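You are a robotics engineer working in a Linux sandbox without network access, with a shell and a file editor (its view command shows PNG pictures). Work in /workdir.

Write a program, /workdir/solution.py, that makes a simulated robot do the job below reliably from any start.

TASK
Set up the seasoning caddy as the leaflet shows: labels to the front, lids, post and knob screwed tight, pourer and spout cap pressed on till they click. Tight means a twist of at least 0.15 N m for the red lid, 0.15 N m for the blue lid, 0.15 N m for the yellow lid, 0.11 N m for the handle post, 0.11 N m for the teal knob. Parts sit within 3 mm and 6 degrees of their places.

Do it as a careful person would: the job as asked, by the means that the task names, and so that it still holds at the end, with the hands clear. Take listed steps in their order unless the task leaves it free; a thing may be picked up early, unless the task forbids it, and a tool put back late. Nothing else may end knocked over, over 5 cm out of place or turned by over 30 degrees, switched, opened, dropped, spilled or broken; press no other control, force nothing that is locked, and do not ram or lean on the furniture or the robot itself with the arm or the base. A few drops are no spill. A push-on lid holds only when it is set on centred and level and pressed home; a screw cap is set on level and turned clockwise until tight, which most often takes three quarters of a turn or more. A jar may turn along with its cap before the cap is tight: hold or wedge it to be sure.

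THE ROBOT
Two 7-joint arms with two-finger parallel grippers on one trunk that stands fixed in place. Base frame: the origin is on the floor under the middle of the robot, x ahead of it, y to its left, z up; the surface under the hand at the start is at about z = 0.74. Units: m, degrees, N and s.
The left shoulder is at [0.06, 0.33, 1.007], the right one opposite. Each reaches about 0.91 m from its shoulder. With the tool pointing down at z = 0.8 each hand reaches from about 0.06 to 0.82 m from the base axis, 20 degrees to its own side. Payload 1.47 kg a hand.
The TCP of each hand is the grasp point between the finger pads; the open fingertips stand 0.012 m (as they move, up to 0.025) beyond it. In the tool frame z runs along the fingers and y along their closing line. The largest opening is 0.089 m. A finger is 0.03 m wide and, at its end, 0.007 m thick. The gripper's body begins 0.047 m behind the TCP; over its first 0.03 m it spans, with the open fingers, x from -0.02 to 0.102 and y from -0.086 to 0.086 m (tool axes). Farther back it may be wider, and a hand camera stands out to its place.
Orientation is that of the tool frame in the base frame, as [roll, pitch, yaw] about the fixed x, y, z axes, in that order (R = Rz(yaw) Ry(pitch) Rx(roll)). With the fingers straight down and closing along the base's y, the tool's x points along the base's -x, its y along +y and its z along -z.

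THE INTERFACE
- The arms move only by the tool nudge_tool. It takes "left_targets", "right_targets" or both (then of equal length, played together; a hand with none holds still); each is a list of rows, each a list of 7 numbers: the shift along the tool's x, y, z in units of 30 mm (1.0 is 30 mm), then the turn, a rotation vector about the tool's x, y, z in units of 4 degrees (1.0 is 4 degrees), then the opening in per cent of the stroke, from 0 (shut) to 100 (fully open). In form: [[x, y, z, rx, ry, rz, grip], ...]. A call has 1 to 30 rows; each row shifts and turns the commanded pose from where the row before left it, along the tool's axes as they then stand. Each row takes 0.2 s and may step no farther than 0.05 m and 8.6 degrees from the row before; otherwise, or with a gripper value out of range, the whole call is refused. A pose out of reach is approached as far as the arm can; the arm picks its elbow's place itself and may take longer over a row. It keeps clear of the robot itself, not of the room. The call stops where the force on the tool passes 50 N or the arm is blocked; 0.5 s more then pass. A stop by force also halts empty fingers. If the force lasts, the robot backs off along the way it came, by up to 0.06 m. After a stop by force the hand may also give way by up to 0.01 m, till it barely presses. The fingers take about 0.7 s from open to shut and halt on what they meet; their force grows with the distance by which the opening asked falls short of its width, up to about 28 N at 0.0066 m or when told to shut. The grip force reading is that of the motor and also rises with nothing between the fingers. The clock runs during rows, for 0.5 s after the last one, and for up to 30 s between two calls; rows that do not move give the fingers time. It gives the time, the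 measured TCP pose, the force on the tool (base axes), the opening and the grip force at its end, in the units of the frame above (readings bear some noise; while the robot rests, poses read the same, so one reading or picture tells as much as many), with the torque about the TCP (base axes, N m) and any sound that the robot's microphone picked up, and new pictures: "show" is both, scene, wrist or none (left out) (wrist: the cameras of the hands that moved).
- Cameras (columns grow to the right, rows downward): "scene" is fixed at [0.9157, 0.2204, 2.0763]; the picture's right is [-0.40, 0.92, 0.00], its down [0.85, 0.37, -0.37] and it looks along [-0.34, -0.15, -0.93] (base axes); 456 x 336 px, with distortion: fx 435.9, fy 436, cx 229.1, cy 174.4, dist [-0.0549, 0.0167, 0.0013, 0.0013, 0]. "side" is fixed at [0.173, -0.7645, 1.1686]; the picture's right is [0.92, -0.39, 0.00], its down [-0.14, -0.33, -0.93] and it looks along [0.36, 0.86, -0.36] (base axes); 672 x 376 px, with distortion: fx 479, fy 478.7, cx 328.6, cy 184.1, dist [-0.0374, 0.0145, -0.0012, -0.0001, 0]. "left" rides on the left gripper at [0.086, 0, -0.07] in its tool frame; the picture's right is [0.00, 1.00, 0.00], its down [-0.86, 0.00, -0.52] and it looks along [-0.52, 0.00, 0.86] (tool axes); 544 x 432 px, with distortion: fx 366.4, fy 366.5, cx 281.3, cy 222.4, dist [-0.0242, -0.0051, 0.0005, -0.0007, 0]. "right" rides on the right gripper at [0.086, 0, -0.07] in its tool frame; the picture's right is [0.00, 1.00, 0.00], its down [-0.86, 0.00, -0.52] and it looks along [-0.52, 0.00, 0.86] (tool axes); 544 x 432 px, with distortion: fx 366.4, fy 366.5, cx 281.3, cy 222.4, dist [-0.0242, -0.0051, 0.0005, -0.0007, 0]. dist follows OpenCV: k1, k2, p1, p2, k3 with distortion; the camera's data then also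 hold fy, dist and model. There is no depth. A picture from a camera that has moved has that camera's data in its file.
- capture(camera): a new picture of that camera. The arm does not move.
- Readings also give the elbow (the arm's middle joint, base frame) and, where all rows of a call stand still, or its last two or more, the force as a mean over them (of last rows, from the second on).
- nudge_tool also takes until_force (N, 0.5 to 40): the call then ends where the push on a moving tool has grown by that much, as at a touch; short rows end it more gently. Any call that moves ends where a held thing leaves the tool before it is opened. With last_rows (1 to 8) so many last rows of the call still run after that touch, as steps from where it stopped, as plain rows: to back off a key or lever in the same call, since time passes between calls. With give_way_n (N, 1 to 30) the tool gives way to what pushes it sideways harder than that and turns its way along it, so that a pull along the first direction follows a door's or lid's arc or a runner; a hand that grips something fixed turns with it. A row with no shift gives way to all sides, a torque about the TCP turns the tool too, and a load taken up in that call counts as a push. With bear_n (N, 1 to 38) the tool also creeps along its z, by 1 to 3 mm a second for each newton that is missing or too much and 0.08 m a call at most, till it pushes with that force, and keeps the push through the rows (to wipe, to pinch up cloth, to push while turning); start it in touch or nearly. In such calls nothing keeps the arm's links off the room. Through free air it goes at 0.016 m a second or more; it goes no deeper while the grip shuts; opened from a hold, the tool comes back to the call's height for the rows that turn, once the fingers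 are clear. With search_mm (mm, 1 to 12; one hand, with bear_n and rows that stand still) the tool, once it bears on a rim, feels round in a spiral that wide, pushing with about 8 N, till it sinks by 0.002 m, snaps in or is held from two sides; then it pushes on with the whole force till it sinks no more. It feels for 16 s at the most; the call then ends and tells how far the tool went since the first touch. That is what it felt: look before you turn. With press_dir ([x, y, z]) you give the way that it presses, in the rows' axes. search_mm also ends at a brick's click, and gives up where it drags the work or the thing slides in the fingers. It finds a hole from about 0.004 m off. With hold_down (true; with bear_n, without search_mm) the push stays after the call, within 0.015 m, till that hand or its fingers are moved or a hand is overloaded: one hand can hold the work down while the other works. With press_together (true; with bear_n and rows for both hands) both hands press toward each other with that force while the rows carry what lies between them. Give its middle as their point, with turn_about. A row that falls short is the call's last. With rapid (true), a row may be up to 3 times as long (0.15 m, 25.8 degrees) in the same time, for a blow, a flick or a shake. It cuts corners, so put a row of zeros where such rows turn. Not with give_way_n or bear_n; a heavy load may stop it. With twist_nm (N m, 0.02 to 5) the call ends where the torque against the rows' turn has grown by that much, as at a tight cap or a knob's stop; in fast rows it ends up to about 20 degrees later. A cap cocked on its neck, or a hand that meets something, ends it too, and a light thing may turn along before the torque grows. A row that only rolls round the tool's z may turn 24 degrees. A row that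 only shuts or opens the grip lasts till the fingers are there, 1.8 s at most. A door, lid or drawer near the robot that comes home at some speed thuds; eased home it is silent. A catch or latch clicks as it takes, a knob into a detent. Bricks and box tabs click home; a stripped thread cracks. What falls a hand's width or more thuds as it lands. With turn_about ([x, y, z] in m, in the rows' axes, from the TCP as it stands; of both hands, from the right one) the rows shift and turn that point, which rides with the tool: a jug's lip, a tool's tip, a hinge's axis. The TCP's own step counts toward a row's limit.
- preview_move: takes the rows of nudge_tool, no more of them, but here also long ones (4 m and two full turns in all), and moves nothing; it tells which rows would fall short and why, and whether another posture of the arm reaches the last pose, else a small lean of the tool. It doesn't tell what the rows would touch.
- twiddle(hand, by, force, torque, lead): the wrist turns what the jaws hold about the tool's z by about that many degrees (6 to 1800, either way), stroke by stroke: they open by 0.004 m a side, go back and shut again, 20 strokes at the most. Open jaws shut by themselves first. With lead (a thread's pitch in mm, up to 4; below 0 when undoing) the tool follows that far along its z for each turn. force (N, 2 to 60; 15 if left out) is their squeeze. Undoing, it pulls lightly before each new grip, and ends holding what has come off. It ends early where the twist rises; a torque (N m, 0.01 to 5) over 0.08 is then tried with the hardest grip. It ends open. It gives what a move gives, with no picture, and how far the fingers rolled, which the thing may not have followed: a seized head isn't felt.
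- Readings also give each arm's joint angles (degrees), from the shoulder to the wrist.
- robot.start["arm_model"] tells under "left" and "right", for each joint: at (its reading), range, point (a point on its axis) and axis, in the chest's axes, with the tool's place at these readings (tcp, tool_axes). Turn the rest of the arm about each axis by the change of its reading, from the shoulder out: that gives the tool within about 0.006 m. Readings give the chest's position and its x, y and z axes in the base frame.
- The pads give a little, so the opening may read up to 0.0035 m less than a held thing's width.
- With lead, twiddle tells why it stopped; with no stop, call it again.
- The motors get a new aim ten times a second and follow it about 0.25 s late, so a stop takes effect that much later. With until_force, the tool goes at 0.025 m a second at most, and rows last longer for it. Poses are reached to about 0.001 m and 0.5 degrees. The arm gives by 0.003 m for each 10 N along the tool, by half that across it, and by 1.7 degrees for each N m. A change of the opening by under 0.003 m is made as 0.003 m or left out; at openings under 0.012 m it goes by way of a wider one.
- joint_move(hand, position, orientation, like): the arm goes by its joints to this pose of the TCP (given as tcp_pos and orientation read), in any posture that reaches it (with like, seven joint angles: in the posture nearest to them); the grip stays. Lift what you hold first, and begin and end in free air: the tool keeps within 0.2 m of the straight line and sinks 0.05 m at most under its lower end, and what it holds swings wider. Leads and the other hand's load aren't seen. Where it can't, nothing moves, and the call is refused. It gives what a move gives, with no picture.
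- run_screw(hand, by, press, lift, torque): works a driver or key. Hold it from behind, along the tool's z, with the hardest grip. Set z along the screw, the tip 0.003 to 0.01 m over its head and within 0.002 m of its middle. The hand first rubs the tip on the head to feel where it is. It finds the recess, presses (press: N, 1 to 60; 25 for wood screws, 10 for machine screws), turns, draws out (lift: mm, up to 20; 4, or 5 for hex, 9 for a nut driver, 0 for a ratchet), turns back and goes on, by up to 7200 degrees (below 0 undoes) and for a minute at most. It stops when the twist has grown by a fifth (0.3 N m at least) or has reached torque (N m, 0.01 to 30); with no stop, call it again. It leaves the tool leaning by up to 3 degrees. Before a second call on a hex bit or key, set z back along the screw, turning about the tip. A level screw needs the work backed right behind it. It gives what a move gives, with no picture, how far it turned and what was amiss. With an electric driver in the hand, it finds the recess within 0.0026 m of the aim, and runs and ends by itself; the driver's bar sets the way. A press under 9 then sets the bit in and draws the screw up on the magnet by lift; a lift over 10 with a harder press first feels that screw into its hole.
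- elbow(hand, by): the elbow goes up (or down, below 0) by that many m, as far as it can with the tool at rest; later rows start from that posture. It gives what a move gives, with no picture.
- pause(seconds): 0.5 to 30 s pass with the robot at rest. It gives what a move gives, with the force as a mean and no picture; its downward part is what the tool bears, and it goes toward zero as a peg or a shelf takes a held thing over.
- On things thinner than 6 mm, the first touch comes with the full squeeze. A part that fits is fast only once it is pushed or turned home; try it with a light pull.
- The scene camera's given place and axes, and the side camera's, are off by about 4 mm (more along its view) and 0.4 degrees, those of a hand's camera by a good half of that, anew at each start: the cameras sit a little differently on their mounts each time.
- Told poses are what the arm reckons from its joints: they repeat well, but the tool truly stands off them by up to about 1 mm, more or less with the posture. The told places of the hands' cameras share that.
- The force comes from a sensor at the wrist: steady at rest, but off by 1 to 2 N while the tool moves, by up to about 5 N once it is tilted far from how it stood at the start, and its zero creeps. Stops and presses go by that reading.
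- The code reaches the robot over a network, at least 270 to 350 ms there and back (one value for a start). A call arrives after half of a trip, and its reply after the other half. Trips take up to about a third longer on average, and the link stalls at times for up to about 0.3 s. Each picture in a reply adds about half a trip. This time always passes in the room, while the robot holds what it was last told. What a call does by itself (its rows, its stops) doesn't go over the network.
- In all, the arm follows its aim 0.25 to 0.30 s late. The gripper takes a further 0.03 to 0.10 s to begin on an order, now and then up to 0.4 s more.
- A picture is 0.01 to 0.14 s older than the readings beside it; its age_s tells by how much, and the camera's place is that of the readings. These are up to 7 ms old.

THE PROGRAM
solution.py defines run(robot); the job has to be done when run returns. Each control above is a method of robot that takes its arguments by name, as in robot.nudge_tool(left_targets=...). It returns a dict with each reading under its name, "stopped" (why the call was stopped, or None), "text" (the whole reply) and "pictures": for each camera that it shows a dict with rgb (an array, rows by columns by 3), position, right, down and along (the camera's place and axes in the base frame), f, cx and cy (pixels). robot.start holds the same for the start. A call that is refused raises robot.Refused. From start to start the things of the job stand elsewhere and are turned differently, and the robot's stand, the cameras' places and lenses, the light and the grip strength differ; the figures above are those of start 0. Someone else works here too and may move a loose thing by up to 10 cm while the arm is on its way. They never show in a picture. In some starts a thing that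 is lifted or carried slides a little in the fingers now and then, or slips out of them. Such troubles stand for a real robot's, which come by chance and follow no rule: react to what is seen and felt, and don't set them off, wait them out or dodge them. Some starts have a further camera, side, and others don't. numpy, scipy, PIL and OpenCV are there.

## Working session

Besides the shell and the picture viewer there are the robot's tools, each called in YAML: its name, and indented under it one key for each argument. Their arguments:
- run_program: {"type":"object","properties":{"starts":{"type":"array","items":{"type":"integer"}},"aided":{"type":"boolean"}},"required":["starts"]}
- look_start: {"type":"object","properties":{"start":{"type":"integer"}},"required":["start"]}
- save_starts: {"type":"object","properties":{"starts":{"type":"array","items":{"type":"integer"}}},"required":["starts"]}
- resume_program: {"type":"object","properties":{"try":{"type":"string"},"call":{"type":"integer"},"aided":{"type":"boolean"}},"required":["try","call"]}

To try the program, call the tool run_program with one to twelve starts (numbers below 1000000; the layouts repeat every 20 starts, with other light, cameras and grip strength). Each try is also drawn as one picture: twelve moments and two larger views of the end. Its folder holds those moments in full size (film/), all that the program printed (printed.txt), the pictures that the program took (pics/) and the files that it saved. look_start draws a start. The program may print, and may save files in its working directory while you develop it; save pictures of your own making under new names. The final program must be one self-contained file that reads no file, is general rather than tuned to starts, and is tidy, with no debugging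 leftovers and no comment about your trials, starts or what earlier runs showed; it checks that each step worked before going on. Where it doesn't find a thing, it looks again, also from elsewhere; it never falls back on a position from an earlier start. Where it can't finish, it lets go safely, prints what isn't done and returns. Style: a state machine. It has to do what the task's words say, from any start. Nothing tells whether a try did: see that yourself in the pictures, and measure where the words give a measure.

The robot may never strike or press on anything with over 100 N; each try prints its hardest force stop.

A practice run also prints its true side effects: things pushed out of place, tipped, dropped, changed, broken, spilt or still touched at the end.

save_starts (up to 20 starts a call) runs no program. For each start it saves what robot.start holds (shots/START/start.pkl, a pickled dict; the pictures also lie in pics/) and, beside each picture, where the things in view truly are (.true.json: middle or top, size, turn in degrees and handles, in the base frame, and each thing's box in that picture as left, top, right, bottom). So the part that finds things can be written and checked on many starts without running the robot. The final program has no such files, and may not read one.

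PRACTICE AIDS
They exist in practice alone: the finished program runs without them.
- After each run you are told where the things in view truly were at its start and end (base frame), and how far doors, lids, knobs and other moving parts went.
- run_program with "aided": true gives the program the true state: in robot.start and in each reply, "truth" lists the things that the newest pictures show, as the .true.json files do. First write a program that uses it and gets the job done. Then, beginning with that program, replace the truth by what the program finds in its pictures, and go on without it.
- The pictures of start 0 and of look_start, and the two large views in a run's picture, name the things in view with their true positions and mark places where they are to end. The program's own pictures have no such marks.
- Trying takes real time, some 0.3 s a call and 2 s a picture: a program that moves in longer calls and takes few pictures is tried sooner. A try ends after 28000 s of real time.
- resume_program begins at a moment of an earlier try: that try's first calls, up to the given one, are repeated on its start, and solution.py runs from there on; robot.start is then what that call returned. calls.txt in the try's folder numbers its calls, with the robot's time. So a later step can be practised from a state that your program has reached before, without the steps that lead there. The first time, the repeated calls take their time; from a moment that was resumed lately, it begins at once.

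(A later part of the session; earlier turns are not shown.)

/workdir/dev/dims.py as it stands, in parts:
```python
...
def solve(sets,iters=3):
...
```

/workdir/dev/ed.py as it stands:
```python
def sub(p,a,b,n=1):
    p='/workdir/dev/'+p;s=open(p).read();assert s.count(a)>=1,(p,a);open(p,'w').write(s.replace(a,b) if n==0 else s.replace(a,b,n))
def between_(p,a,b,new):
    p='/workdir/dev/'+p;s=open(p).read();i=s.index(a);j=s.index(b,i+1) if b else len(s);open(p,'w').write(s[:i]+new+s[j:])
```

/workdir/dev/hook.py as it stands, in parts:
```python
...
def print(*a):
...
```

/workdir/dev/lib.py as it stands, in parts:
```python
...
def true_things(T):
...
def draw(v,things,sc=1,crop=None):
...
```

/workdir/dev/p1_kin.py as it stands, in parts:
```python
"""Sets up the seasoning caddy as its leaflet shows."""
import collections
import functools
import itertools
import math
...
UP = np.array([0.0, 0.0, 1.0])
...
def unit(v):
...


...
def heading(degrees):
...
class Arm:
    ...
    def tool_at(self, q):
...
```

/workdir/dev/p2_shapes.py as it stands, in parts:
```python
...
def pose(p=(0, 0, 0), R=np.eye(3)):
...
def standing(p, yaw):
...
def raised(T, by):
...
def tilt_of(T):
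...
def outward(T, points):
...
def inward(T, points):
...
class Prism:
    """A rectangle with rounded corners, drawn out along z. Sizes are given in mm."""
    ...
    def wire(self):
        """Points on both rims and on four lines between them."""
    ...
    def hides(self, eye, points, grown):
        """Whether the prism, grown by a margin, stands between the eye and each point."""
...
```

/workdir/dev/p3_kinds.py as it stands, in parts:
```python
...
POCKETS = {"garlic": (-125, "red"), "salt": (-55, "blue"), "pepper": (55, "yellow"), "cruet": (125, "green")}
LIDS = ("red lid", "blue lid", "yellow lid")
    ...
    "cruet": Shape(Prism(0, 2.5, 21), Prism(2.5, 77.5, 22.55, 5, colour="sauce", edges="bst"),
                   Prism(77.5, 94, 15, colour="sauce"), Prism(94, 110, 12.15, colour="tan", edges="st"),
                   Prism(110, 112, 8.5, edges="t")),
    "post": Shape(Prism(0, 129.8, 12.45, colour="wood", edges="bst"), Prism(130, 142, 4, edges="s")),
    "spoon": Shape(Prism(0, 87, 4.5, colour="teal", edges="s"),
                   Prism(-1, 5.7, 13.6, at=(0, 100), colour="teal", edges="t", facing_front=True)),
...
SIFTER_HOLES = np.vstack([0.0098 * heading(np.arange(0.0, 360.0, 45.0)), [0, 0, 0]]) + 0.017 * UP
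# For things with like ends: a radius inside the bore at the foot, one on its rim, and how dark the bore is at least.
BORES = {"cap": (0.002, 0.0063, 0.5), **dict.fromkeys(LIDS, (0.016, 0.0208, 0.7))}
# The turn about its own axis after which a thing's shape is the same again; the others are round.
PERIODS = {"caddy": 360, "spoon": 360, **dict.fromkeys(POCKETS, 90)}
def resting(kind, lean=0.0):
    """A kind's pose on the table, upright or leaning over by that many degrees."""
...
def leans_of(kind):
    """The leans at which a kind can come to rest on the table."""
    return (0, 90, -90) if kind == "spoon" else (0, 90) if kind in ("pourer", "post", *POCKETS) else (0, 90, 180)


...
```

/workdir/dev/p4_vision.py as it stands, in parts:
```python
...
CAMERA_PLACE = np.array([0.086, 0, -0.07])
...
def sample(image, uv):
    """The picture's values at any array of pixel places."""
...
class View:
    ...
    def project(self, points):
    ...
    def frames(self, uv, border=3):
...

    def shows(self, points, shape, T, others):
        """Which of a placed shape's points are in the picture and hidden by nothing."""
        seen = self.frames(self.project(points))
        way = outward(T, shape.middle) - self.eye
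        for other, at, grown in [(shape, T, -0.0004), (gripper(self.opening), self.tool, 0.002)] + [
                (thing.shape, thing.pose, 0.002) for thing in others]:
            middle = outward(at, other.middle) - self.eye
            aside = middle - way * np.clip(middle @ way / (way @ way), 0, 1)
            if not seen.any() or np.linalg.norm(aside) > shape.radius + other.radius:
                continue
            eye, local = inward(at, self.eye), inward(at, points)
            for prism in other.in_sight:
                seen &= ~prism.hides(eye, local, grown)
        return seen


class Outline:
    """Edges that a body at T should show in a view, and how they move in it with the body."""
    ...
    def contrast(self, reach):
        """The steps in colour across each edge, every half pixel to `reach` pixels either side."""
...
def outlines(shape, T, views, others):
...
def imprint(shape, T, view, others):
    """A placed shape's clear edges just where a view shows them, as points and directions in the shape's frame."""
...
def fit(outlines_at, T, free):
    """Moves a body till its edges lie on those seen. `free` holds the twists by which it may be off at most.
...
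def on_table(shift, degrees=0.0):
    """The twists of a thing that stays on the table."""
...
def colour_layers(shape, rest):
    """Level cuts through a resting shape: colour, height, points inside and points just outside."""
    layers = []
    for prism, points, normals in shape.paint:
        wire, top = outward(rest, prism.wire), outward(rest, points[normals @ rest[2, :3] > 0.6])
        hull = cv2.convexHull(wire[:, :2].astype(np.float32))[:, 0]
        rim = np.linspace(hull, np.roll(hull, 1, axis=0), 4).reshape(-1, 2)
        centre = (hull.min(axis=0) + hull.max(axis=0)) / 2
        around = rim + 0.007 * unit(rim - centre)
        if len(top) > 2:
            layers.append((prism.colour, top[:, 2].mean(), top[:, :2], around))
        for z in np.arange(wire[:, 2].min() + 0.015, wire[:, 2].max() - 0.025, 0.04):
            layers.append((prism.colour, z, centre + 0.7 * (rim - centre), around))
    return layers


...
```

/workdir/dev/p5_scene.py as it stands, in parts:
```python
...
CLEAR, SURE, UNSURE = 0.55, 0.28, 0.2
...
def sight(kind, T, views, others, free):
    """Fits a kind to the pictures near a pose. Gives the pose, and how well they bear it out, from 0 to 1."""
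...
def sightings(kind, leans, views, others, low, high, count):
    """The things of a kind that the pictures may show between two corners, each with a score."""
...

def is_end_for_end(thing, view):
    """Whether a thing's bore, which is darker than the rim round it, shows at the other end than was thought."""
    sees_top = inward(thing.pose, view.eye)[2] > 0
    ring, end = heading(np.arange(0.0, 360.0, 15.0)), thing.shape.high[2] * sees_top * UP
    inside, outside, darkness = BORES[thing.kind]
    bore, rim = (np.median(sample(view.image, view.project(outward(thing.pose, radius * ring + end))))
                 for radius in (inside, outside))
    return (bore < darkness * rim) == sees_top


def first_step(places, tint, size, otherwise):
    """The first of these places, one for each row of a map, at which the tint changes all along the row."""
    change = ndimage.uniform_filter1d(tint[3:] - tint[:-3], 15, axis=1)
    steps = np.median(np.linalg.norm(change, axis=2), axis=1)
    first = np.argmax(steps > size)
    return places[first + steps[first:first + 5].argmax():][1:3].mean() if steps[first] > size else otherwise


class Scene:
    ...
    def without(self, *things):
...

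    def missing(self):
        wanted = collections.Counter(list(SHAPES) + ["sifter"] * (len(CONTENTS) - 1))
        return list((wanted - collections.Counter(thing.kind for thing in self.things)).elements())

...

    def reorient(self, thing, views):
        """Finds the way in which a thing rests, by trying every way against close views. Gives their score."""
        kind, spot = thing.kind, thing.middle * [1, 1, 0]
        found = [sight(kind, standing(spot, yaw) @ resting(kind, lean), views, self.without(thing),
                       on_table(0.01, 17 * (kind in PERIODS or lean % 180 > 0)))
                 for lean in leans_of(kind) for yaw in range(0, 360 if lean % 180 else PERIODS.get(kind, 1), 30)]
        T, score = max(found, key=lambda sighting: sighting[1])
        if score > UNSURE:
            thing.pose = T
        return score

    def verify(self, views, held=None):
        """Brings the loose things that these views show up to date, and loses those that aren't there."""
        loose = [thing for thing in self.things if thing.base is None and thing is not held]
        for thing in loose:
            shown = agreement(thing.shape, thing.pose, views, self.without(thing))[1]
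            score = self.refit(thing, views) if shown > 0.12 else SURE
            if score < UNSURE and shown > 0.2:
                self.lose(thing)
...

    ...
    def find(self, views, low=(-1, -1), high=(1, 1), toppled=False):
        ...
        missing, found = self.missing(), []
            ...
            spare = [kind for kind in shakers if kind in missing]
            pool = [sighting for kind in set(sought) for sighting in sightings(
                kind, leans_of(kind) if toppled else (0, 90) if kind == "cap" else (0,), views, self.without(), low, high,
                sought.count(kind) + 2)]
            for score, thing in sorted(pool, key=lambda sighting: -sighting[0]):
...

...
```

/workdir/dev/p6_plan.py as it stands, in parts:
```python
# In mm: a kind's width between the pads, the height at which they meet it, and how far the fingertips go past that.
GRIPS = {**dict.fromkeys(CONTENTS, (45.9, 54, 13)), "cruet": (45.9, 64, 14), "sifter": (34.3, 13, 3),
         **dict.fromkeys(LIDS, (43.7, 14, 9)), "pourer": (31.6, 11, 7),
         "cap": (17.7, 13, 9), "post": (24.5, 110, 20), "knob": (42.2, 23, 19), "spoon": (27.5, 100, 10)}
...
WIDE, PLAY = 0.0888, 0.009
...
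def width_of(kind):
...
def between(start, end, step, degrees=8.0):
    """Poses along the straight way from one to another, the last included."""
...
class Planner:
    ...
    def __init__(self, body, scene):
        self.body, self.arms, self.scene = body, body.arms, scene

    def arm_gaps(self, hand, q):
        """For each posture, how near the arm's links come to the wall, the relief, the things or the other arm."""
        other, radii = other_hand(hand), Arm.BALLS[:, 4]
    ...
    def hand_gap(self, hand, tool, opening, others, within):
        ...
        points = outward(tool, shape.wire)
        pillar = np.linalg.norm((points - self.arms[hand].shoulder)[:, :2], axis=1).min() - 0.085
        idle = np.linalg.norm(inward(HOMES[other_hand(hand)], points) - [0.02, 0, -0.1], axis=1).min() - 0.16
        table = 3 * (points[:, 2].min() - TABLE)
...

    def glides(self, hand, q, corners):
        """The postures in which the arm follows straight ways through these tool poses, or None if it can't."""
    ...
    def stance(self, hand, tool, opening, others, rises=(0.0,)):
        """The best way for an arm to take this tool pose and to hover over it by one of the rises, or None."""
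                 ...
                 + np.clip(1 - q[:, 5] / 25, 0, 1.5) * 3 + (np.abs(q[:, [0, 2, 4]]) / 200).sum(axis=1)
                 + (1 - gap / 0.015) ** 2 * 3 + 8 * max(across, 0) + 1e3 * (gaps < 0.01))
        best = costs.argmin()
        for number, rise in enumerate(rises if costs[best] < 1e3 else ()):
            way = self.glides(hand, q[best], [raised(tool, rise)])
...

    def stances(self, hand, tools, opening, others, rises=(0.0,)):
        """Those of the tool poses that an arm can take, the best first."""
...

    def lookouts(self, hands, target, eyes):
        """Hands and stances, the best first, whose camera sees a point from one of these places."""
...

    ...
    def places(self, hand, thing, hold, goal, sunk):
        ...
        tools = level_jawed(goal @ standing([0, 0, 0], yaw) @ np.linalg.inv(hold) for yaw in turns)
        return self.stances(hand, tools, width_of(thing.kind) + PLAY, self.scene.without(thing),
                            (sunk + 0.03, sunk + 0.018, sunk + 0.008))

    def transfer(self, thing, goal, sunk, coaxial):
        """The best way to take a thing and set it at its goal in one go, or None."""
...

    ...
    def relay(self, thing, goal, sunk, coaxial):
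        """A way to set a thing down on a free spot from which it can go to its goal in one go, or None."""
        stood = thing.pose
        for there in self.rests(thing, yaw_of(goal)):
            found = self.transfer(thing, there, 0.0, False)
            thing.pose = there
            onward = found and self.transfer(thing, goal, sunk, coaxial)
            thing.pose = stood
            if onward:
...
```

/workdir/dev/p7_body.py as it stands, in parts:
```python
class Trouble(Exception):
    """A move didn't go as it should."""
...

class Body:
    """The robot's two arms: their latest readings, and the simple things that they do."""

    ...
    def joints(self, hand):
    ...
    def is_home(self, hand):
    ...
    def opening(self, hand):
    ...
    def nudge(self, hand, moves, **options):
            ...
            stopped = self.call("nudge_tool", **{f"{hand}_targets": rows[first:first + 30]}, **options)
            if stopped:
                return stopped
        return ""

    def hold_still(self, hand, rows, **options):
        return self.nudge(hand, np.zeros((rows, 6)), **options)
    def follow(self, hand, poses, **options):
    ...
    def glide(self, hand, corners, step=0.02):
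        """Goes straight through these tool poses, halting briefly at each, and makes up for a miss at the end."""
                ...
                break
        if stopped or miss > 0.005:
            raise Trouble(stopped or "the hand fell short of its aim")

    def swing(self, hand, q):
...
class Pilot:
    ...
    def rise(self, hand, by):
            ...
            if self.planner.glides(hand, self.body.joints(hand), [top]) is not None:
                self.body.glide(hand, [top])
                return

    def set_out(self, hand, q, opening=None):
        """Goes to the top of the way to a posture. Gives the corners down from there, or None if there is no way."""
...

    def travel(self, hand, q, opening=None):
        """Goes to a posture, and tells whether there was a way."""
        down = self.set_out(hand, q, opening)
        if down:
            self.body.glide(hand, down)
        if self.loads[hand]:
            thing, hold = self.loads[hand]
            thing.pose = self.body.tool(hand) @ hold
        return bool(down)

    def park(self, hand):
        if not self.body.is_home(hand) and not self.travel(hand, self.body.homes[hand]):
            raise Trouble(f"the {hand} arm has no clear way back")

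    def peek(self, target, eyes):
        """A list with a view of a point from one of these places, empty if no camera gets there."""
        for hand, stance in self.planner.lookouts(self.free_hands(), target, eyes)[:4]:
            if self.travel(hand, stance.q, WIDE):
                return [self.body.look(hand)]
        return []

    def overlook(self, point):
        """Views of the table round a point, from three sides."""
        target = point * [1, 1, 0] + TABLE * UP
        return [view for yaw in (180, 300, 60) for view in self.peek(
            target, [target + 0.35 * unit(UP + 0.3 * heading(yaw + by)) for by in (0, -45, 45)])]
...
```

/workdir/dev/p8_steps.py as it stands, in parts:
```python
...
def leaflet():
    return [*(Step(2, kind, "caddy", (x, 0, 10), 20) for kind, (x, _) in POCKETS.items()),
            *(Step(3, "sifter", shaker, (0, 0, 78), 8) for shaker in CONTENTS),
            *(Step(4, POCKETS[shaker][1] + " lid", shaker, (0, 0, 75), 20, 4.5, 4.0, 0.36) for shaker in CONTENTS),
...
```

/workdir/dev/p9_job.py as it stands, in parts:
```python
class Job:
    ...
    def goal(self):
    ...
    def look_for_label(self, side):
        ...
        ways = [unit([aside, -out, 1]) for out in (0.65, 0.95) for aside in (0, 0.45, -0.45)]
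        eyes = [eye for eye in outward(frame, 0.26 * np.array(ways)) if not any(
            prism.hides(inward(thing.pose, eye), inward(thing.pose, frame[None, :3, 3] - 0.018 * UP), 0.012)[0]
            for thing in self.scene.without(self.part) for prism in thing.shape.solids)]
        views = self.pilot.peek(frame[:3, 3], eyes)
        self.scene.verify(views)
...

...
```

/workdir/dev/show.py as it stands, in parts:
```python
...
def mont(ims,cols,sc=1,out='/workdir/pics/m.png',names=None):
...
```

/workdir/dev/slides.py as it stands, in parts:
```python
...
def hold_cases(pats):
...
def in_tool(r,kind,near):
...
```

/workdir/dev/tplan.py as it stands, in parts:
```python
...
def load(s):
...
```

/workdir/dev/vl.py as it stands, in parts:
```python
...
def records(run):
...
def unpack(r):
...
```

```bash
cd /workdir; cat > /tmp/e.py <<'E'
exec(open('/workdir/dev/ed.py').read())
# --- vision
sub('p4_vision.py','''        for z in np.arange(wire[:, 2].min() + 0.015, wire[:, 2].max() - 0.025, 0.04):
            layers.append((prism.colour, z, centre + 0.7 * (rim - centre), around))
''','''        heights = np.arange(wire[:, 2].min() + 0.015, wire[:, 2].max() - 0.025, 0.04)
        for z in [wire[:, 2].max()] if rest[2, 2] < -0.5 else heights:
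            layers.append((prism.colour, z, centre + 0.7 * (rim - centre), around))
''')
sub('p3_kinds.py','''# For things with like ends: a radius inside the bore at the foot, one on its rim, and how dark the bore is at least.
BORES = {"cap": (0.002, 0.0063, 0.5), **dict.fromkeys(LIDS, (0.016, 0.0208, 0.7))}''','''# For things with like ends: a radius inside the bore at the foot, one on its rim, and how dark the bore is at least.
BORES = {"cap": (0.002, 0.0063, 0.45), **dict.fromkeys(LIDS, (0.016, 0.0208, 0.7))}''')
sub('p3_kinds.py','Prism(0, 87, 4.5, colour="teal", edges="s")','Prism(0, 87, 4.5, colour="teal", edges="bs")')
between_('p5_scene.py','    ring, end = heading(np.arange(0.0, 360.0, 15.0))','def first_step','''    ends = (thing.shape.high[2] * sees_top + np.linspace(-0.004, 0.004, 9))[:, None, None] * UP
    inside, outside, darkness = BORES[thing.kind]
    rings = (outward(thing.pose, radius * heading(np.arange(0.0, 360.0, 15.0)) + ends) for radius in (inside, outside))
    bore, rim = (sample(view.image, view.project(ring)).mean(axis=-1) + 2 for ring in rings)
    return np.any(np.median(bore, axis=1) < darkness * np.percentile(rim, 25, axis=1)) == sees_top


''')
between_('p5_scene.py','    def reorient(','    def verify(','''    def reorient(self, thing, views):
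        """Finds the way in which a thing rests, by trying every way against close views. Gives their score."""
        kind, spot, others = thing.kind, thing.middle * [1, 1, 0], self.without(thing)
        guesses = [standing(spot, yaw) @ resting(kind, lean) for lean in leans_of(kind)
                   for yaw in range(0, 360 if lean % 180 else PERIODS.get(kind, 1), 30)]
        if thing.shape.radius > 0.04:
            guesses += [seen.pose for _, seen in sightings(
                kind, leans_of(kind), views, others, spot[:2] - 0.08, spot[:2] + 0.08, 2)]
        found = [sight(kind, T, views, others, on_table(0.01, 17 * (kind in PERIODS or abs(T[2, 2]) < 0.5)))
                 for T in guesses]
        T, score = max(found, key=lambda sighting: sighting[1])
        if score > UNSURE:
            thing.pose = T
            thing.bars[:] = thing.sights[:] = 0
        return score

''')
sub('p5_scene.py','''    def missing(self):''','''    def hides(self, eye, point, margin, *but):
        """Whether one of the things, but for these, comes within a margin of the line from an eye to a point."""
        return any(prism.hides(inward(thing.pose, eye), inward(thing.pose, point[None]), margin)[0]
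                   for thing in self.without(*but) for prism in thing.shape.solids)

    def missing(self):''')
sub('p5_scene.py','''            pool = [sighting for kind in set(sought) for sighting in sightings(
                kind, leans_of(kind) if toppled else (0, 90) if kind == "cap" else (0,), views, self.without(), low, high,
                sought.count(kind) + 2)]''','''            pool = [sighting for kind in sorted(set(sought)) for sighting in sightings(
                kind, leans_of(kind)[:None if toppled else 1 + (kind == "cap")], views, self.without(), low, high,
                sought.count(kind) + 2)]''')
sub('p3_kinds.py','''    return (0, 90, -90) if kind == "spoon" else (0, 90) if kind in ("pourer", "post", *POCKETS) else (0, 90, 180)''',
'''    return {"caddy": (0,), "spoon": (0, 90, -90), **dict.fromkeys(("pourer", "post", *POCKETS), (0, 90))}.get(
        kind, (0, 90, 180))''')
# --- planner
sub('p6_plan.py','"sifter": (34.3, 13, 3)','"sifter": (34.3, 12, 7)')
sub('p8_steps.py','shaker, (0, 0, 78), 8)','shaker, (0, 0, 78), 8, 2.7)')
sub('p6_plan.py','''        self.body, self.arms, self.scene = body, body.arms, scene
''','''        self.body, self.arms, self.scene = body, body.arms, scene
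        # Hands and tool poses that the robot has failed to reach.
        self.barred = []
''')
sub('p6_plan.py','''        pillar = np.linalg.norm((points - self.arms[hand].shoulder)[:, :2], axis=1).min() - 0.085
''','''        pillar = min(np.linalg.norm((points - arm.shoulder)[:, :2], axis=1).min() - (0.085 if name == hand else 0.13)
                     for name, arm in self.arms.items())
''')
sub('p6_plan.py','[0.02, 0, -0.1], axis=1).min() - 0.16','[0.02, 0, -0.1], axis=1).min() - 0.17')
sub('p6_plan.py','''                 + (1 - gap / 0.015) ** 2 * 3 + 8 * max(across, 0) + 1e3 * (gaps < 0.01))
''','''                 + (1 - gap / 0.015) ** 2 * 3 + 8 * max(across, 0) + 1e3 * (gaps < 0.01)
                 + 8 * sum(name == hand and np.abs(T - tool).max() < 0.15 for name, T in self.barred))
''')
between_('p6_plan.py','        return self.stances(hand, tools, width_of(thing.kind) + PLAY','    def transfer(','''        stances = self.stances(hand, tools, width_of(thing.kind) + PLAY, self.scene.without(thing),
                               (sunk + 0.03, sunk + 0.018, sunk + 0.008))
        blind = [self.scene.hides(outward(raised(stance.tool, stance.rise), CAMERA_PLACE), goal[:3, 3] + (
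            sunk + 0.02) * UP, 0.0, thing) for stance in stances]
        return sorted((stance._replace(cost=stance.cost + 4 * is_blind) for stance, is_blind in zip(stances, blind)),
                      key=lambda stance: stance.cost // 0.5)

''')
sub('p6_plan.py','''    def lookouts(''','''    def way_out(self, hand, opening):
        """The tool pose, a short straight way off, at which a hemmed-in arm has the most room, or None."""
        q, tool, found = self.body.joints(hand), self.body.tool(hand), []
        least = self.hand_gap(hand, tool, opening, self.scene.without(), 0.005) - 0.002
        for way in unit([way for way in itertools.product((-1, 0, 1), repeat=3) if any(way)]):
            poses = between(tool, pose(tool[:3, 3] + 0.08 * way, tool[:3, :3]), 0.01)
            postures = self.glides(hand, q, poses[-1:])
            gaps = [self.hand_gap(hand, T, opening, self.scene.without(), 0.1) for T in poses]
            if postures is not None and min(gaps) > least:
                found.append((gaps[-1] + min(0.1, self.arm_gaps(hand, postures[-1:])[0]), poses[-1]))
        return max(found, key=lambda entry: entry[0], default=(0, None))[1]

    def lookouts(''')
sub('p6_plan.py','''            onward = found and self.transfer(thing, goal, sunk, coaxial)
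''','''            onward = found and (tilt_of(stood) > 135 or self.transfer(thing, goal, sunk, coaxial))
''')
sub('p6_plan.py','''        """A way to set a thing down on a free spot from which it can go to its goal in one go, or None."""''',
'''        """A way to set a thing down on a free spot from which it can go to its goal in one go, or None.

        For a thing that is upside down, any way to turn it over by stages will do."""''')
# --- pilot
between_('p7_body.py','    def travel(','    def peek(','''    def travel(self, hand, q, opening=None):
        """Goes to a posture, and tells whether there was a way."""
        try:
            down = self.set_out(hand, q, opening)
            if down:
                self.body.glide(hand, down)
        except Shortfall:
            self.planner.barred.append((hand, self.body.arms[hand].tool_at(q)))
            down = None
        if self.loads[hand]:
            thing, hold = self.loads[hand]
            thing.pose = self.body.tool(hand) @ hold
        return bool(down)

    def park(self, hand):
        """Takes an arm home, if need be after getting it out of a tight place."""
        for _ in range(4):
            if self.body.is_home(hand) or self.travel(hand, self.body.homes[hand]):
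                return
            tool = self.planner.way_out(hand, self.body.opening(hand))
            if tool is not None:
                self.body.follow(hand, between(self.body.tool(hand), tool, 0.01))
        raise Trouble(f"the {hand} arm has no clear way back")

''')
sub('p7_body.py','''class Body:''','''class Shortfall(Trouble):
    """A hand didn't get as far as it was told to."""


class Body:''')
sub('p7_body.py','''        if stopped or miss > 0.005:
            raise Trouble(stopped or "the hand fell short of its aim")
''','''        if stopped:
            raise Trouble(stopped)
        if miss > 0.005:
            raise Shortfall("the hand fell short of its aim")
''')
sub('p7_body.py','''                self.body.glide(hand, [top])
                return
''','''                with contextlib.suppress(Shortfall):
                    self.body.glide(hand, [top])
                return
''')
sub('p1_kin.py','import collections\n','import collections\nimport contextlib\n')
sub('p9_job.py','''        eyes = [eye for eye in outward(frame, 0.26 * np.array(ways)) if not any(
            prism.hides(inward(thing.pose, eye), inward(thing.pose, frame[None, :3, 3] - 0.018 * UP), 0.012)[0]
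            for thing in self.scene.without(self.part) for prism in thing.shape.solids)]
''','''        eyes = [eye for eye in outward(frame, 0.26 * np.array(ways))
                if not self.scene.hides(eye, frame[:3, 3] - 0.018 * UP, 0.012, self.part)]
''')
E
python3 /tmp/e.py; cat dev/slides.py; export OMP_NUM_THREADS=1 OPENBLAS_NUM_THREADS=1; (python3 dev/tplan.py 0 1 2 3 4 5 6 7 8 9 > /tmp/t1 & python3 dev/tplan.py 10 11 12 13 14 15 16 17 18 19 > /tmp/t2; wait; cat /tmp/t1 /tmp/t2)
```

```text
exec(open('/workdir/dev/vl.py').read())
def hold_cases(pats):
    "(run, grasp record, later records with the same hold)"
    for d in sorted(sum((glob.glob('/workdir/runs/'+p) for p in pats),[])):
        run=os.path.basename(d);g=None;later=[]
        for r in records(run)+[dict(state='grasp',hold=None)]:
            if r['state']=='grasp' and r['hold'] is None:
                if g and later: yield run,g,later
                g,later=r,[]
            elif g and r['hold'] is not None and r['hand']==g['hand']: later.append(r)
def in_tool(r,kind,near):
    c=[x for x in r['truth'] if x['kind']==kind]
    if not c: return None,0
    x=min(c,key=lambda x:np.linalg.norm(near-x['centre']));return inward(r['tool'],np.array(x['centre'])),x['tilt']
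if __name__=='__main__':
  n=0
  for run,g,later in hold_cases(sys.argv[1:]):
    k=g['snap']['things'][g['part']][0];p0,t0=in_tool(g,k,g['tool'][:3,3]);n+=1
    if p0 is None: continue
    out=[]
    for r in later[:4]:
        p,t=in_tool(r,k,r['tool'][:3,3])
        if p is not None: out.append((r['n'],(p-p0)*1e3,t,r['opening']-g['opening']))
    if out and max(np.linalg.norm(o[1]) for o in out)>2.2: print(run,k,g['n'],' | '.join('%d %s t%d w%.1f'%(o[0],o[1].round(0),o[2],o[3]*1e3) for o in out))
  print(n)
0 9s cru:l10 cap:r10 spo:r10
1 12s sif:r10
2 12s cru:l30 pep:l20 cap:r0/8>r60/7 spo:r10
3 9s 
4 11s spo:l10
5 11s sif:r10 pos:l10>l0 spo:r10
6 10s cru:l10 pos:r0>l0 kno:r0>l0 spo:r10
7 14s sal:l10 sif:r10 spo:r10
8 16s sif:r20
9 19s gar:l20 pep:l10 sal:l10 sif:l10 sif:r10 cap:r60/7 spo:r10
10 12s sal:l10
11 12s pep:l10 sif:l10 cap:r60/7 spo:r10
12 13s gar:l20 sif:r10 sif:l10 cap:r45/11 spo:r10
13 16s gar:l20 sif:l10 cap:r10 spo:r10
14 17s gar:l45 cru:l10 cap:r60/7 spo:r10
15 13s sif:r10 spo:r10
16 20s sal:l10 cap:r10 spo:r10
17 10s cru:l20 sal:l45/11 cap:r60 kno:r0>l0 spo:r10
18 14s cap:l60/8 spo:r10
19 12s sal:l20 sif:l10 spo:r10
```

```bash
cd /workdir; export OMP_NUM_THREADS=1 OPENBLAS_NUM_THREADS=1; python3 dev/slides.py '024_*' '025_*' | cut -c1-190
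cat > /tmp/c.py <<'E'
exec(open('/workdir/dev/slides.py').read().split("if __name__")[0])
C=[(run,g,later[:3]) for run,g,later in hold_cases(['024_*','025_*'])]
pickle.dump(C,open('/workdir/data/holdcases.pkl','wb'));print(len(C))
E
python3 /tmp/c.py; ls -la data/holdcases.pkl
```

```text
024_start4 salt 110 116 [0. 0. 5.] t0 w0.0 | 120 [-0. -1.  5.] t0 w0.0
024_start7 pepper 70 75 [-0.  1. -0.] t0 w0.0 | 80 [-1.  1.  4.] t2 w0.0 | 87 [-1. -0.  4.] t0 w0.0 | 91 [-1.  0.  3.] t0 w0.0
024_start7 garlic 114 119 [ 0. -1.  5.] t1 w0.0 | 123 [ 1. -2.  6.] t0 w0.0
024_start7 cruet 139 145 [ 0. -3. -0.] t1 w0.0
024_start7 salt 166 173 [ -8.   1. -17.] t6 w0.4
025_start22 pepper 145 150 [-1. -1.  4.] t1 w0.0 | 154 [-2. -0.  4.] t1 w0.0
025_start28 garlic 69 75 [ 2. -1. -0.] t0 w0.0
025_start28 salt 95 100 [ 2.  2. -1.] t0 w0.0
025_start28 cruet 115 120 [-1.  1.  2.] t0 w0.0 | 124 [-1.  1.  2.] t0 w0.0
025_start28 garlic 167 172 [ 2. -1. -1.] t0 w0.0
025_start28 sifter 211 216 [0. 1. 1.] t0 w0.0 | 221 [-0.  1.  6.] t4 w-1.9
025_start34 salt 67 72 [-0.  1.  6.] t0 w0.0 | 76 [-0.  0.  7.] t0 w0.0
025_start34 spoon 483 489 [-0. -1. -0.] t3 w0.0 | 498 [ -4.  -5. -11.] t11 w-0.4 | 507 [ -5.  -6. -10.] t11 w-0.4
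025_start35 knob 476 481 [1. 3. 0.] t0 w0.0
025_start37 sifter 219 224 [ 0. -1.  4.] t5 w-1.9 | 229 [ 0. -0.  4.] t5 w-2.3 | 236 [ 1. -1.  4.] t6 w-2.3 | 241 [-0. -0.  4.] t5 w-2.3
025_start37 post 583 588 [-1.  0. 23.] t0 w-0.4 | 593 [-0. -0. 23.] t0 w-0.4 | 599 [-1.  1. 23.] t1 w-0.4 | 604 [-2.  0. 23.] t0 w-0.4
025_start38 cruet 132 137 [-0.  0. 27.] t0 w0.0 | 141 [ 0.  1. 27.] t1 w0.0 | 146 [-0. -0. 27.] t0 w0.0 | 153 [-0.  0. 27.] t1 w0.0
264
264
-rw-r--r-- 1 agent agent 181726713 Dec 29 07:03 data/holdcases.pkl
```

```bash
cd /workdir; cat > /tmp/e.py <<'E'
exec(open('/workdir/dev/ed.py').read())
sub('p4_vision.py','''    def shows(self, points, shape, T, others):
        """Which of a placed shape's points are in the picture and hidden by nothing."""''','''    def shows(self, points, shape, T, others, slack=0.0004):
        """Which of a placed shape's points, `slack` deep in it at most, are in the picture and hidden by nothing."""''')
sub('p4_vision.py','[(shape, T, -0.0004), (','[(shape, T, -slack), (')
sub('p5_scene.py','''def is_end_for_end(''','''def sight_slide(thing, edges, view, others):
    """A held thing's pose, by where its imprinted edges show now. It has moved only if that is clearly so."""
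    def outline_at(T):
        seen = view.shows(outward(T, edges[0]), thing.shape, T, others, 0.003)
        if not seen.any():
            return []
        outline = Outline(view, T, edges[0][seen], edges[1][seen])
        outline.length *= np.minimum(0.2 + 1.5 * np.abs(unit(outline.push)[:, 2]), 1)
        return [outline]

    axis = view.tool[:3, 1]
    slides = np.array([[*UP, 0, 0, 0], [*np.cross(axis, UP), 0, 0, 0],
                       [*np.cross(axis, (thing.pose - view.tool)[:3, 3]), *axis]])
    best, support = thing.pose, fit(outline_at, thing.pose, slides * np.array([[0.0003], [0.0003], [0.002]]))[1]
    for drops, free in (((0.003, 0.016, 0.029), (0.008, 0.0005, 0.005)), ((0.0,), (0.016, 0.008, 0.2))):
        T, better = max((fit(outline_at, raised(thing.pose, -drop), slides * np.array(free)[:, None])
                         for drop in drops), key=lambda found: found[1])
        if better > max(0.38, 1.2 * support + 0.05):
            best, support = T, better
    return best


def is_end_for_end(''')
E
python3 /tmp/e.py; cat > /workdir/dev/tslide.py <<'E'
exec(open('/workdir/dev/slides.py').read().split("if __name__")[0])
C=pickle.load(open('/workdir/data/holdcases.pkl','rb'))[int(sys.argv[1])::2];n=0
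for run,g,later in C:
    v,S,p=unpack(g);k=p.kind
    if k=='spoon': continue
    hold=np.linalg.solve(v.tool,p.pose);hold[1,3]-=outward(hold,GRIPS[k][1]/1000*UP)[1]
    E=imprint(p.shape,v.tool@hold,v,S.without(p));p0,_=in_tool(g,k,v.tool[:3,3])
    if p0 is None or E is None: print(run,k,'none');continue
    m0=outward(hold,p.shape.middle)
    for r in later:
        v,S,p=unpack(r);p.pose=v.tool@hold;t,tilt=in_tool(r,p.kind,v.tool[:3,3])
        T=sight_slide(p,E,v,S.without(p));hold=np.linalg.solve(v.tool,T);est=(outward(hold,p.shape.middle)-m0)*1e3;n+=1
        if t is None: continue
        tr=(t-p0)*1e3
        if np.linalg.norm(est)>.8 or np.linalg.norm(tr)>3: print(run,k,r['n'],'est',est.round(1),'tilt %.1f'%tilt_of(T),'true',tr.round(1),tilt,flush=True)
print(n)
E
export OMP_NUM_THREADS=1 OPENBLAS_NUM_THREADS=1; time (python3 dev/tslide.py 0 >/tmp/t1 & python3 dev/tslide.py 1 > /tmp/t2; wait); sort /tmp/t1 /tmp/t2
```

```text
024_start4 cap 409 est [-0.1  0.  -1.2] tilt 0.1 true [-0.7  0.3 -1. ] 0
024_start4 salt 116 est [ 0.2 -0.   4.6] tilt 0.0 true [0.  0.2 4.8] 0
024_start4 salt 120 est [ 0.2 -0.   4.6] tilt 0.0 true [-0.4 -0.5  4.9] 0
024_start7 garlic 119 est [-0.2  0.   5.9] tilt 0.3 true [ 0.1 -1.3  5.5] 1
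024_start7 garlic 123 est [-0.2  0.   5.9] tilt 0.2 true [ 0.6 -1.6  5.7] 0
024_start7 pepper 80 est [-0.  -0.1  4.2] tilt 1.5 true [-1.1  0.6  3.5] 2
024_start7 pepper 87 est [-0.  -0.1  4.2] tilt 0.2 true [-0.6 -0.1  4.4] 0
024_start7 salt 173 est [-0. -0.  0.] tilt 0.4 true [ -7.9   1.  -16.9] 6
025_start22 pepper 150 est [-1.1  0.   3.3] tilt 0.4 true [-1.  -0.7  3.7] 1
025_start22 pepper 154 est [-1.1  0.   3.3] tilt 0.3 true [-1.6 -0.3  3.9] 1
025_start28 cruet 120 est [-0.1  0.   3. ] tilt 0.0 true [-1.1  1.   2.3] 0
025_start28 cruet 124 est [-0.1  0.   3. ] tilt 0.0 true [-1.1  0.7  2.2] 0
025_start28 sifter 221 est [ 0.  0. -0.] tilt 1.5 true [-0.4  1.1  5.7] 4
025_start31 cruet 148 est [-0.1  0.   2.2] tilt 0.1 true [-0.1 -0.6 -0.5] 0
025_start33 cruet 140 est [0. 0. 2.] tilt 0.2 true [ 0.1 -0.   0.8] 0
025_start34 cruet 148 est [-0.1 -0.  -2.1] tilt 0.0 true [-1.2 -0.6  0.2] 0
025_start34 salt 72 est [-0.1 -0.   6.4] tilt 0.3 true [-0.3  0.5  6.4] 0
025_start34 salt 76 est [-0.1 -0.   6.4] tilt 0.0 true [-0.4  0.4  6.6] 0
025_start37 post 588 est [ 0.1  0.  23. ] tilt 0.1 true [-0.7  0.  23.4] 0
025_start37 post 593 est [ 0.1  0.  23. ] tilt 0.9 true [-0.1 -0.5 23. ] 0
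025_start37 post 599 est [ 0.1 -0.  23. ] tilt 0.1 true [-0.9  0.9 23. ] 1
025_start37 sifter 224 est [ 0. -0. -0.] tilt 0.1 true [ 0.3 -0.7  3.7] 5
025_start37 sifter 229 est [ 0. -0. -0.] tilt 0.8 true [ 0.4 -0.5  4.3] 5
025_start37 sifter 236 est [-0.  0. -0.] tilt 0.3 true [ 0.6 -0.6  3.8] 6
025_start38 cruet 137 est [-0.  0. -0.] tilt 0.1 true [-0.   0.2 26.8] 0
025_start38 cruet 141 est [ 0. -0. -0.] tilt 1.1 true [ 0.   0.5 26.8] 1
025_start38 cruet 146 est [-0.  0. -0.] tilt 1.0 true [-0.  -0.4 26.6] 0
137
140
real	0m9.756s
user	0m18.244s
sys	0m0.628s
```

```bash
cd /workdir; cat > /tmp/a.py <<'E'
exec(open('/workdir/dev/slides.py').read().split("if __name__")[0])
C=pickle.load(open('/workdir/data/holdcases.pkl','rb'));ims=[];names=[]
for run,g,later in C:
  for r in later:
    if (run[9:],r['n']) in [('38',137),('31',148),('28',221),('37',224)]:
        v,S,p=unpack(g);k=p.kind
        hold=np.linalg.solve(v.tool,p.pose);hold[1,3]-=outward(hold,GRIPS[k][1]/1000*UP)[1]
        E=imprint(p.shape,v.tool@hold,v,S.without(p));p0,_=in_tool(g,k,v.tool[:3,3])
        w=unpack(r)[0];t,_=in_tool(r,k,w.tool[:3,3])
        for x,d in ((v,0),(w,0),(w,(t-p0)[2])):
            im=cv2.resize(np.uint8(np.clip(x.image,0,255)),None,fx=1.5,fy=1.5)
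            for u in x.project(outward(raised(x.tool@hold,-d),E[0])): cv2.circle(im,(int(u[0]*1.5+.75),int(u[1]*1.5+.75)),1,(255,0,255),-1)
            ims.append(im[220:648,290:550]);names.append('%s %d'%(run[9:],r['n']))
mont(ims,6,names=names)
E
python3 /tmp/a.py
```

```text
(no output)
```

View /workdir/pics/m.png

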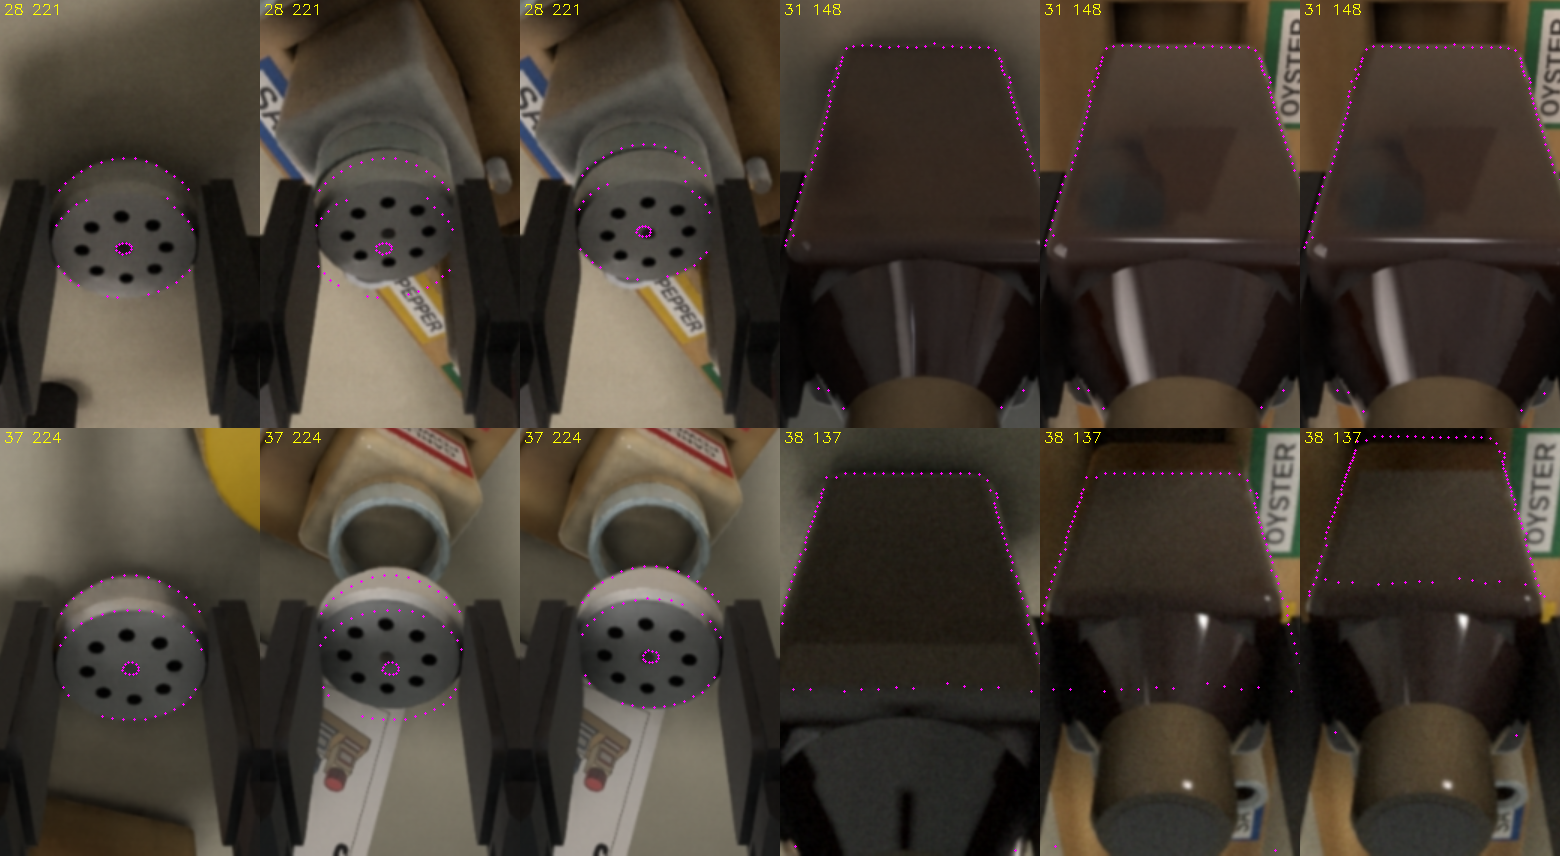

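```bash
cd /workdir; cat > /tmp/e.py <<'E'
exec(open('/workdir/dev/ed.py').read())
sub('p3_kinds.py','Prism(94, 110, 12.15, colour="tan", edges="st")','Prism(94, 110, 12.15, colour="tan", edges="bst")')
sub('p5_scene.py','(0.003, 0.016, 0.029)','(-0.01, 0.003, 0.016, 0.029)')
E
python3 /tmp/e.py;export OMP_NUM_THREADS=1 OPENBLAS_NUM_THREADS=1; (python3 dev/tslide.py 0 >/tmp/t1 & python3 dev/tslide.py 1 > /tmp/t2; wait); sort /tmp/t1 /tmp/t2 | grep -E "cruet|start7 salt"
cat > /tmp/a.py <<'E'
exec(open('/workdir/dev/slides.py').read().split("if __name__")[0])
C=pickle.load(open('/workdir/data/holdcases.pkl','rb'));ims=[];names=[]
for run,g,later in C:
    v,S,p=unpack(g)
    if p.kind=='cruet' and len(ims)<6:
        t=[x for x in true_things(g['truth']) if x.kind=='cruet'][0];p.pose=pose(t.pose[:3,3],p.pose[:3,:3])
        im=draw(v,[p],1.5).astype(np.float32);ims.append(np.uint8(255*(im/255)**.7)[220:648,290:550])
mont(ims,6)
E
python3 /tmp/a.py
```

```text
024_start7 salt 173 est [-0. -0.  0.] tilt 0.4 true [ -7.9   1.  -16.9] 6
025_start28 cruet 120 est [-0.1  0.   2.9] tilt 0.0 true [-1.1  1.   2.3] 0
025_start28 cruet 124 est [-0.1  0.   2.9] tilt 0.0 true [-1.1  0.7  2.2] 0
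025_start31 cruet 148 est [-0.1  0.   2.2] tilt 0.2 true [-0.1 -0.6 -0.5] 0
025_start33 cruet 140 est [-0.   0.   2.1] tilt 0.2 true [ 0.1 -0.   0.8] 0
025_start34 cruet 148 est [-0.1 -0.  -2. ] tilt 0.0 true [-1.2 -0.6  0.2] 0
025_start36 cruet 78 est [ 0.5  0.  -5.1] tilt 1.4 true [-0.3 -1.  -0.1] 0
025_start38 cruet 137 est [-0.  0. -0.] tilt 0.1 true [-0.   0.2 26.8] 0
025_start38 cruet 141 est [ 0. -0. -0.] tilt 1.1 true [ 0.   0.5 26.8] 1
025_start38 cruet 146 est [-0.  0. -0.] tilt 1.0 true [-0.  -0.4 26.6] 0
```

View /workdir/pics/m.png

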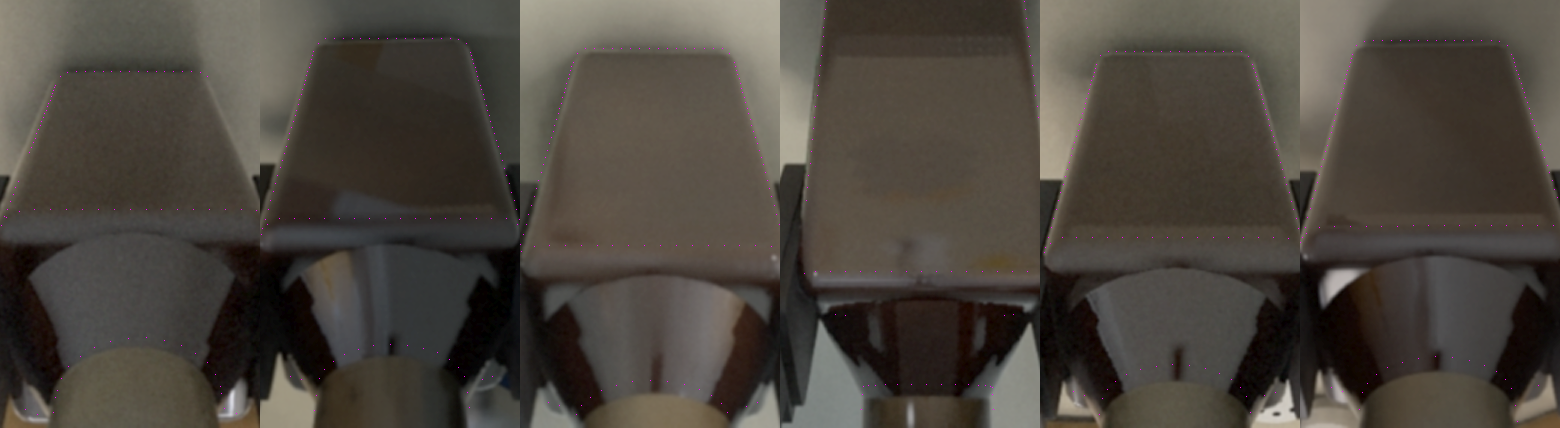

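```bash
cd /workdir; cat > /tmp/a.py <<'E'
exec(open('/workdir/dev/slides.py').read().split("if __name__")[0])
C=pickle.load(open('/workdir/data/holdcases.pkl','rb'));V=[]
for run,g,later in C:
  if g['snap']['things'][g['part']][0]=='cruet':
    R=records(run);i=[r['n'] for r in R].index(g['n'])
    for r in (g,R[i-1]):
        v,S,p=unpack(r);V.append((v,p.pose))
def score(rr,z,span):
    s=0
    for v,T in V:
        e=inward(T,v.eye);a=math.degrees(math.atan2(e[1],e[0]))+np.linspace(-span,span,14)
        o=Outline(v,T,rr*heading(a)+z*UP,heading(a+90));ok=v.frames(o.uv)
        s+=(np.sqrt(o.contrast(2)[:,4])*ok).sum()/14
    return s/len(V)
for rs,zs,span in ((np.arange(17.5,22,.5),np.arange(77,84,.5),50),(np.arange(11,13.6,.4),np.arange(92,98,.5),75)):
    M=np.array([[score(r/1e3,z/1e3,span) for z in zs] for r in rs]);print(zs)
    for r,m in zip(rs,M): print('%.1f'%r,(m*100).round().astype(int))
E
python3 /tmp/a.py
```

```text
[77.  77.5 78.  78.5 79.  79.5 80.  80.5 81.  81.5 82.  82.5 83.  83.5]
17.5 [22 22 22 21 19 16 15 15 14 13 13 13 13 13]
18.0 [22 22 22 22 21 19 16 16 15 13 13 13 13 13]
18.5 [22 23 23 23 23 22 20 17 16 14 14 14 14 13]
19.0 [22 23 23 24 23 24 23 21 18 15 14 14 14 14]
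19.5 [23 23 24 24 24 25 25 26 22 18 15 14 14 14]
20.0 [22 23 24 24 24 24 26 27 27 23 19 16 15 15]
20.5 [21 21 22 23 23 23 24 26 28 28 25 20 18 17]
21.0 [20 21 21 22 22 22 22 23 25 27 27 26 22 20]
21.5 [21 21 22 21 22 22 22 22 23 24 24 26 25 22]
[92.  92.5 93.  93.5 94.  94.5 95.  95.5 96.  96.5 97.  97.5]
11.0 [22 23 24 25 26 27 26 23 19 17 16 16]
11.4 [21 22 24 25 27 29 31 30 24 20 17 16]
11.8 [19 21 22 23 25 27 31 35 32 27 23 21]
12.2 [17 17 19 20 22 24 27 32 35 32 28 26]
12.6 [16 16 16 17 18 20 21 25 29 30 28 27]
13.0 [15 15 16 16 16 17 18 19 23 25 25 24]
13.4 [15 15 15 16 16 16 16 17 19 20 21 21]
```

```bash
cd /workdir; cat > /tmp/e.py <<'E'
exec(open('/workdir/dev/ed.py').read())
sub('p3_kinds.py','''                   Prism(77.5, 94, 15, colour="sauce"), Prism(94, 110, 12.15, colour="tan", edges="bst"),
                   Prism(110, 112, 8.5, edges="t")),''','''                   Prism(81.2, 81.2, 20.5, edges="t"), Prism(77.5, 94, 15, colour="sauce"),
                   Prism(95.9, 110, 12.15, colour="tan", edges="bst"), Prism(110, 112, 8.5, edges="t")),''')
E
python3 /tmp/e.py;export OMP_NUM_THREADS=1 OPENBLAS_NUM_THREADS=1; (python3 dev/tslide.py 0 >/tmp/t1 & python3 dev/tslide.py 1 > /tmp/t2; wait); sort /tmp/t1 /tmp/t2 | grep -E "cruet|start7 salt"
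cat > /tmp/a.py <<'E'
exec(open('/workdir/dev/slides.py').read().split("if __name__")[0])
C=pickle.load(open('/workdir/data/holdcases.pkl','rb'));ims=[];names=[]
for run,g,later in C:
    v,S,p=unpack(g)
    if p.kind=='spoon':
      for r in later[:1]:
        v,S,p=unpack(r);t=[x for x in r['truth'] if x['kind']=='spoon'][0]
        bowl=outward(p.pose,.1*UP);lever=p.pose[:3,3]-bowl
        free=np.array([[*np.cross(a,lever),*a] for a in p.pose[:3,:2].T]+[[0,0,1,0,0,0]])*np.array([[.1],[.003],[.0005]])[[1,0,2]]
        T,s=fit(lambda at:outlines(p.shape,at,[v],S.without(p)),p.pose,free)
        print(run,r['n'],'%.2f'%s,'before',(inward(v.tool,p.middle)-inward(v.tool,np.array(t['centre'])))*1e3,'after',(inward(v.tool,outward(T,p.shape.middle))-inward(v.tool,np.array(t['centre'])))*1e3)
E
python3 /tmp/a.py
```

```text
024_start7 salt 173 est [-0. -0.  0.] tilt 0.4 true [ -7.9   1.  -16.9] 6
025_start28 cruet 120 est [-0.   0.   2.6] tilt 0.1 true [-1.1  1.   2.3] 0
025_start28 cruet 124 est [-0.   0.   2.6] tilt 0.1 true [-1.1  0.7  2.2] 0
025_start38 cruet 137 est [-0.  0. -0.] tilt 0.1 true [-0.   0.2 26.8] 0
025_start38 cruet 141 est [ 0. -0. -0.] tilt 1.1 true [ 0.   0.5 26.8] 1
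025_start38 cruet 146 est [-0.  0. -0.] tilt 1.0 true [-0.  -0.4 26.6] 0
024_start0 478 0.50 before [-0.66  0.67  0.  ] after [-0.65  0.03  0.22]
024_start3 502 0.50 before [-0.89 -0.08  0.2 ] after [-0.88 -0.66  0.38]
024_start3 531 0.38 before [-0.91  0.07  0.04] after [-0.88  0.3  -0.03]
024_start3 555 0.44 before [-0.47  1.07 -0.38] after [-0.4   0.79 -0.64]
024_start4 519 0.42 before [-0.23 -0.4  -0.44] after [-0.24  0.2  -0.35]
024_start5 481 0.60 before [-0.3  -0.01 -0.16] after [-0.26 -0.16 -0.26]
025_start22 558 0.45 before [-0.45 -0.1  -0.39] after [-0.38 -0.11 -0.63]
025_start26 575 0.57 before [-0.41  0.41  0.14] after [-0.44  0.38  0.39]
025_start30 491 0.65 before [0.64 0.09 0.1 ] after [ 0.65 -0.25 -0.08]
025_start31 470 0.51 before [ 0.23 -0.16  0.03] after [ 0.21 -0.73  0.25]
025_start33 475 0.47 before [-0.56 -0.63 -0.01] after [-0.55 -0.39  0.07]
025_start34 489 0.49 before [-0.39  2.07  0.15] after [-0.23 -0.39 -0.52]
025_start35 510 0.57 before [-0.59 -0.79  0.1 ] after [-0.63 -1.02  0.43]
025_start36 453 0.61 before [ 0.44 -0.12 -0.43] after [ 0.42 -0.57 -0.3 ]
025_start38 714 0.43 before [0.22 0.89 0.45] after [0.26 0.99 0.35]
```

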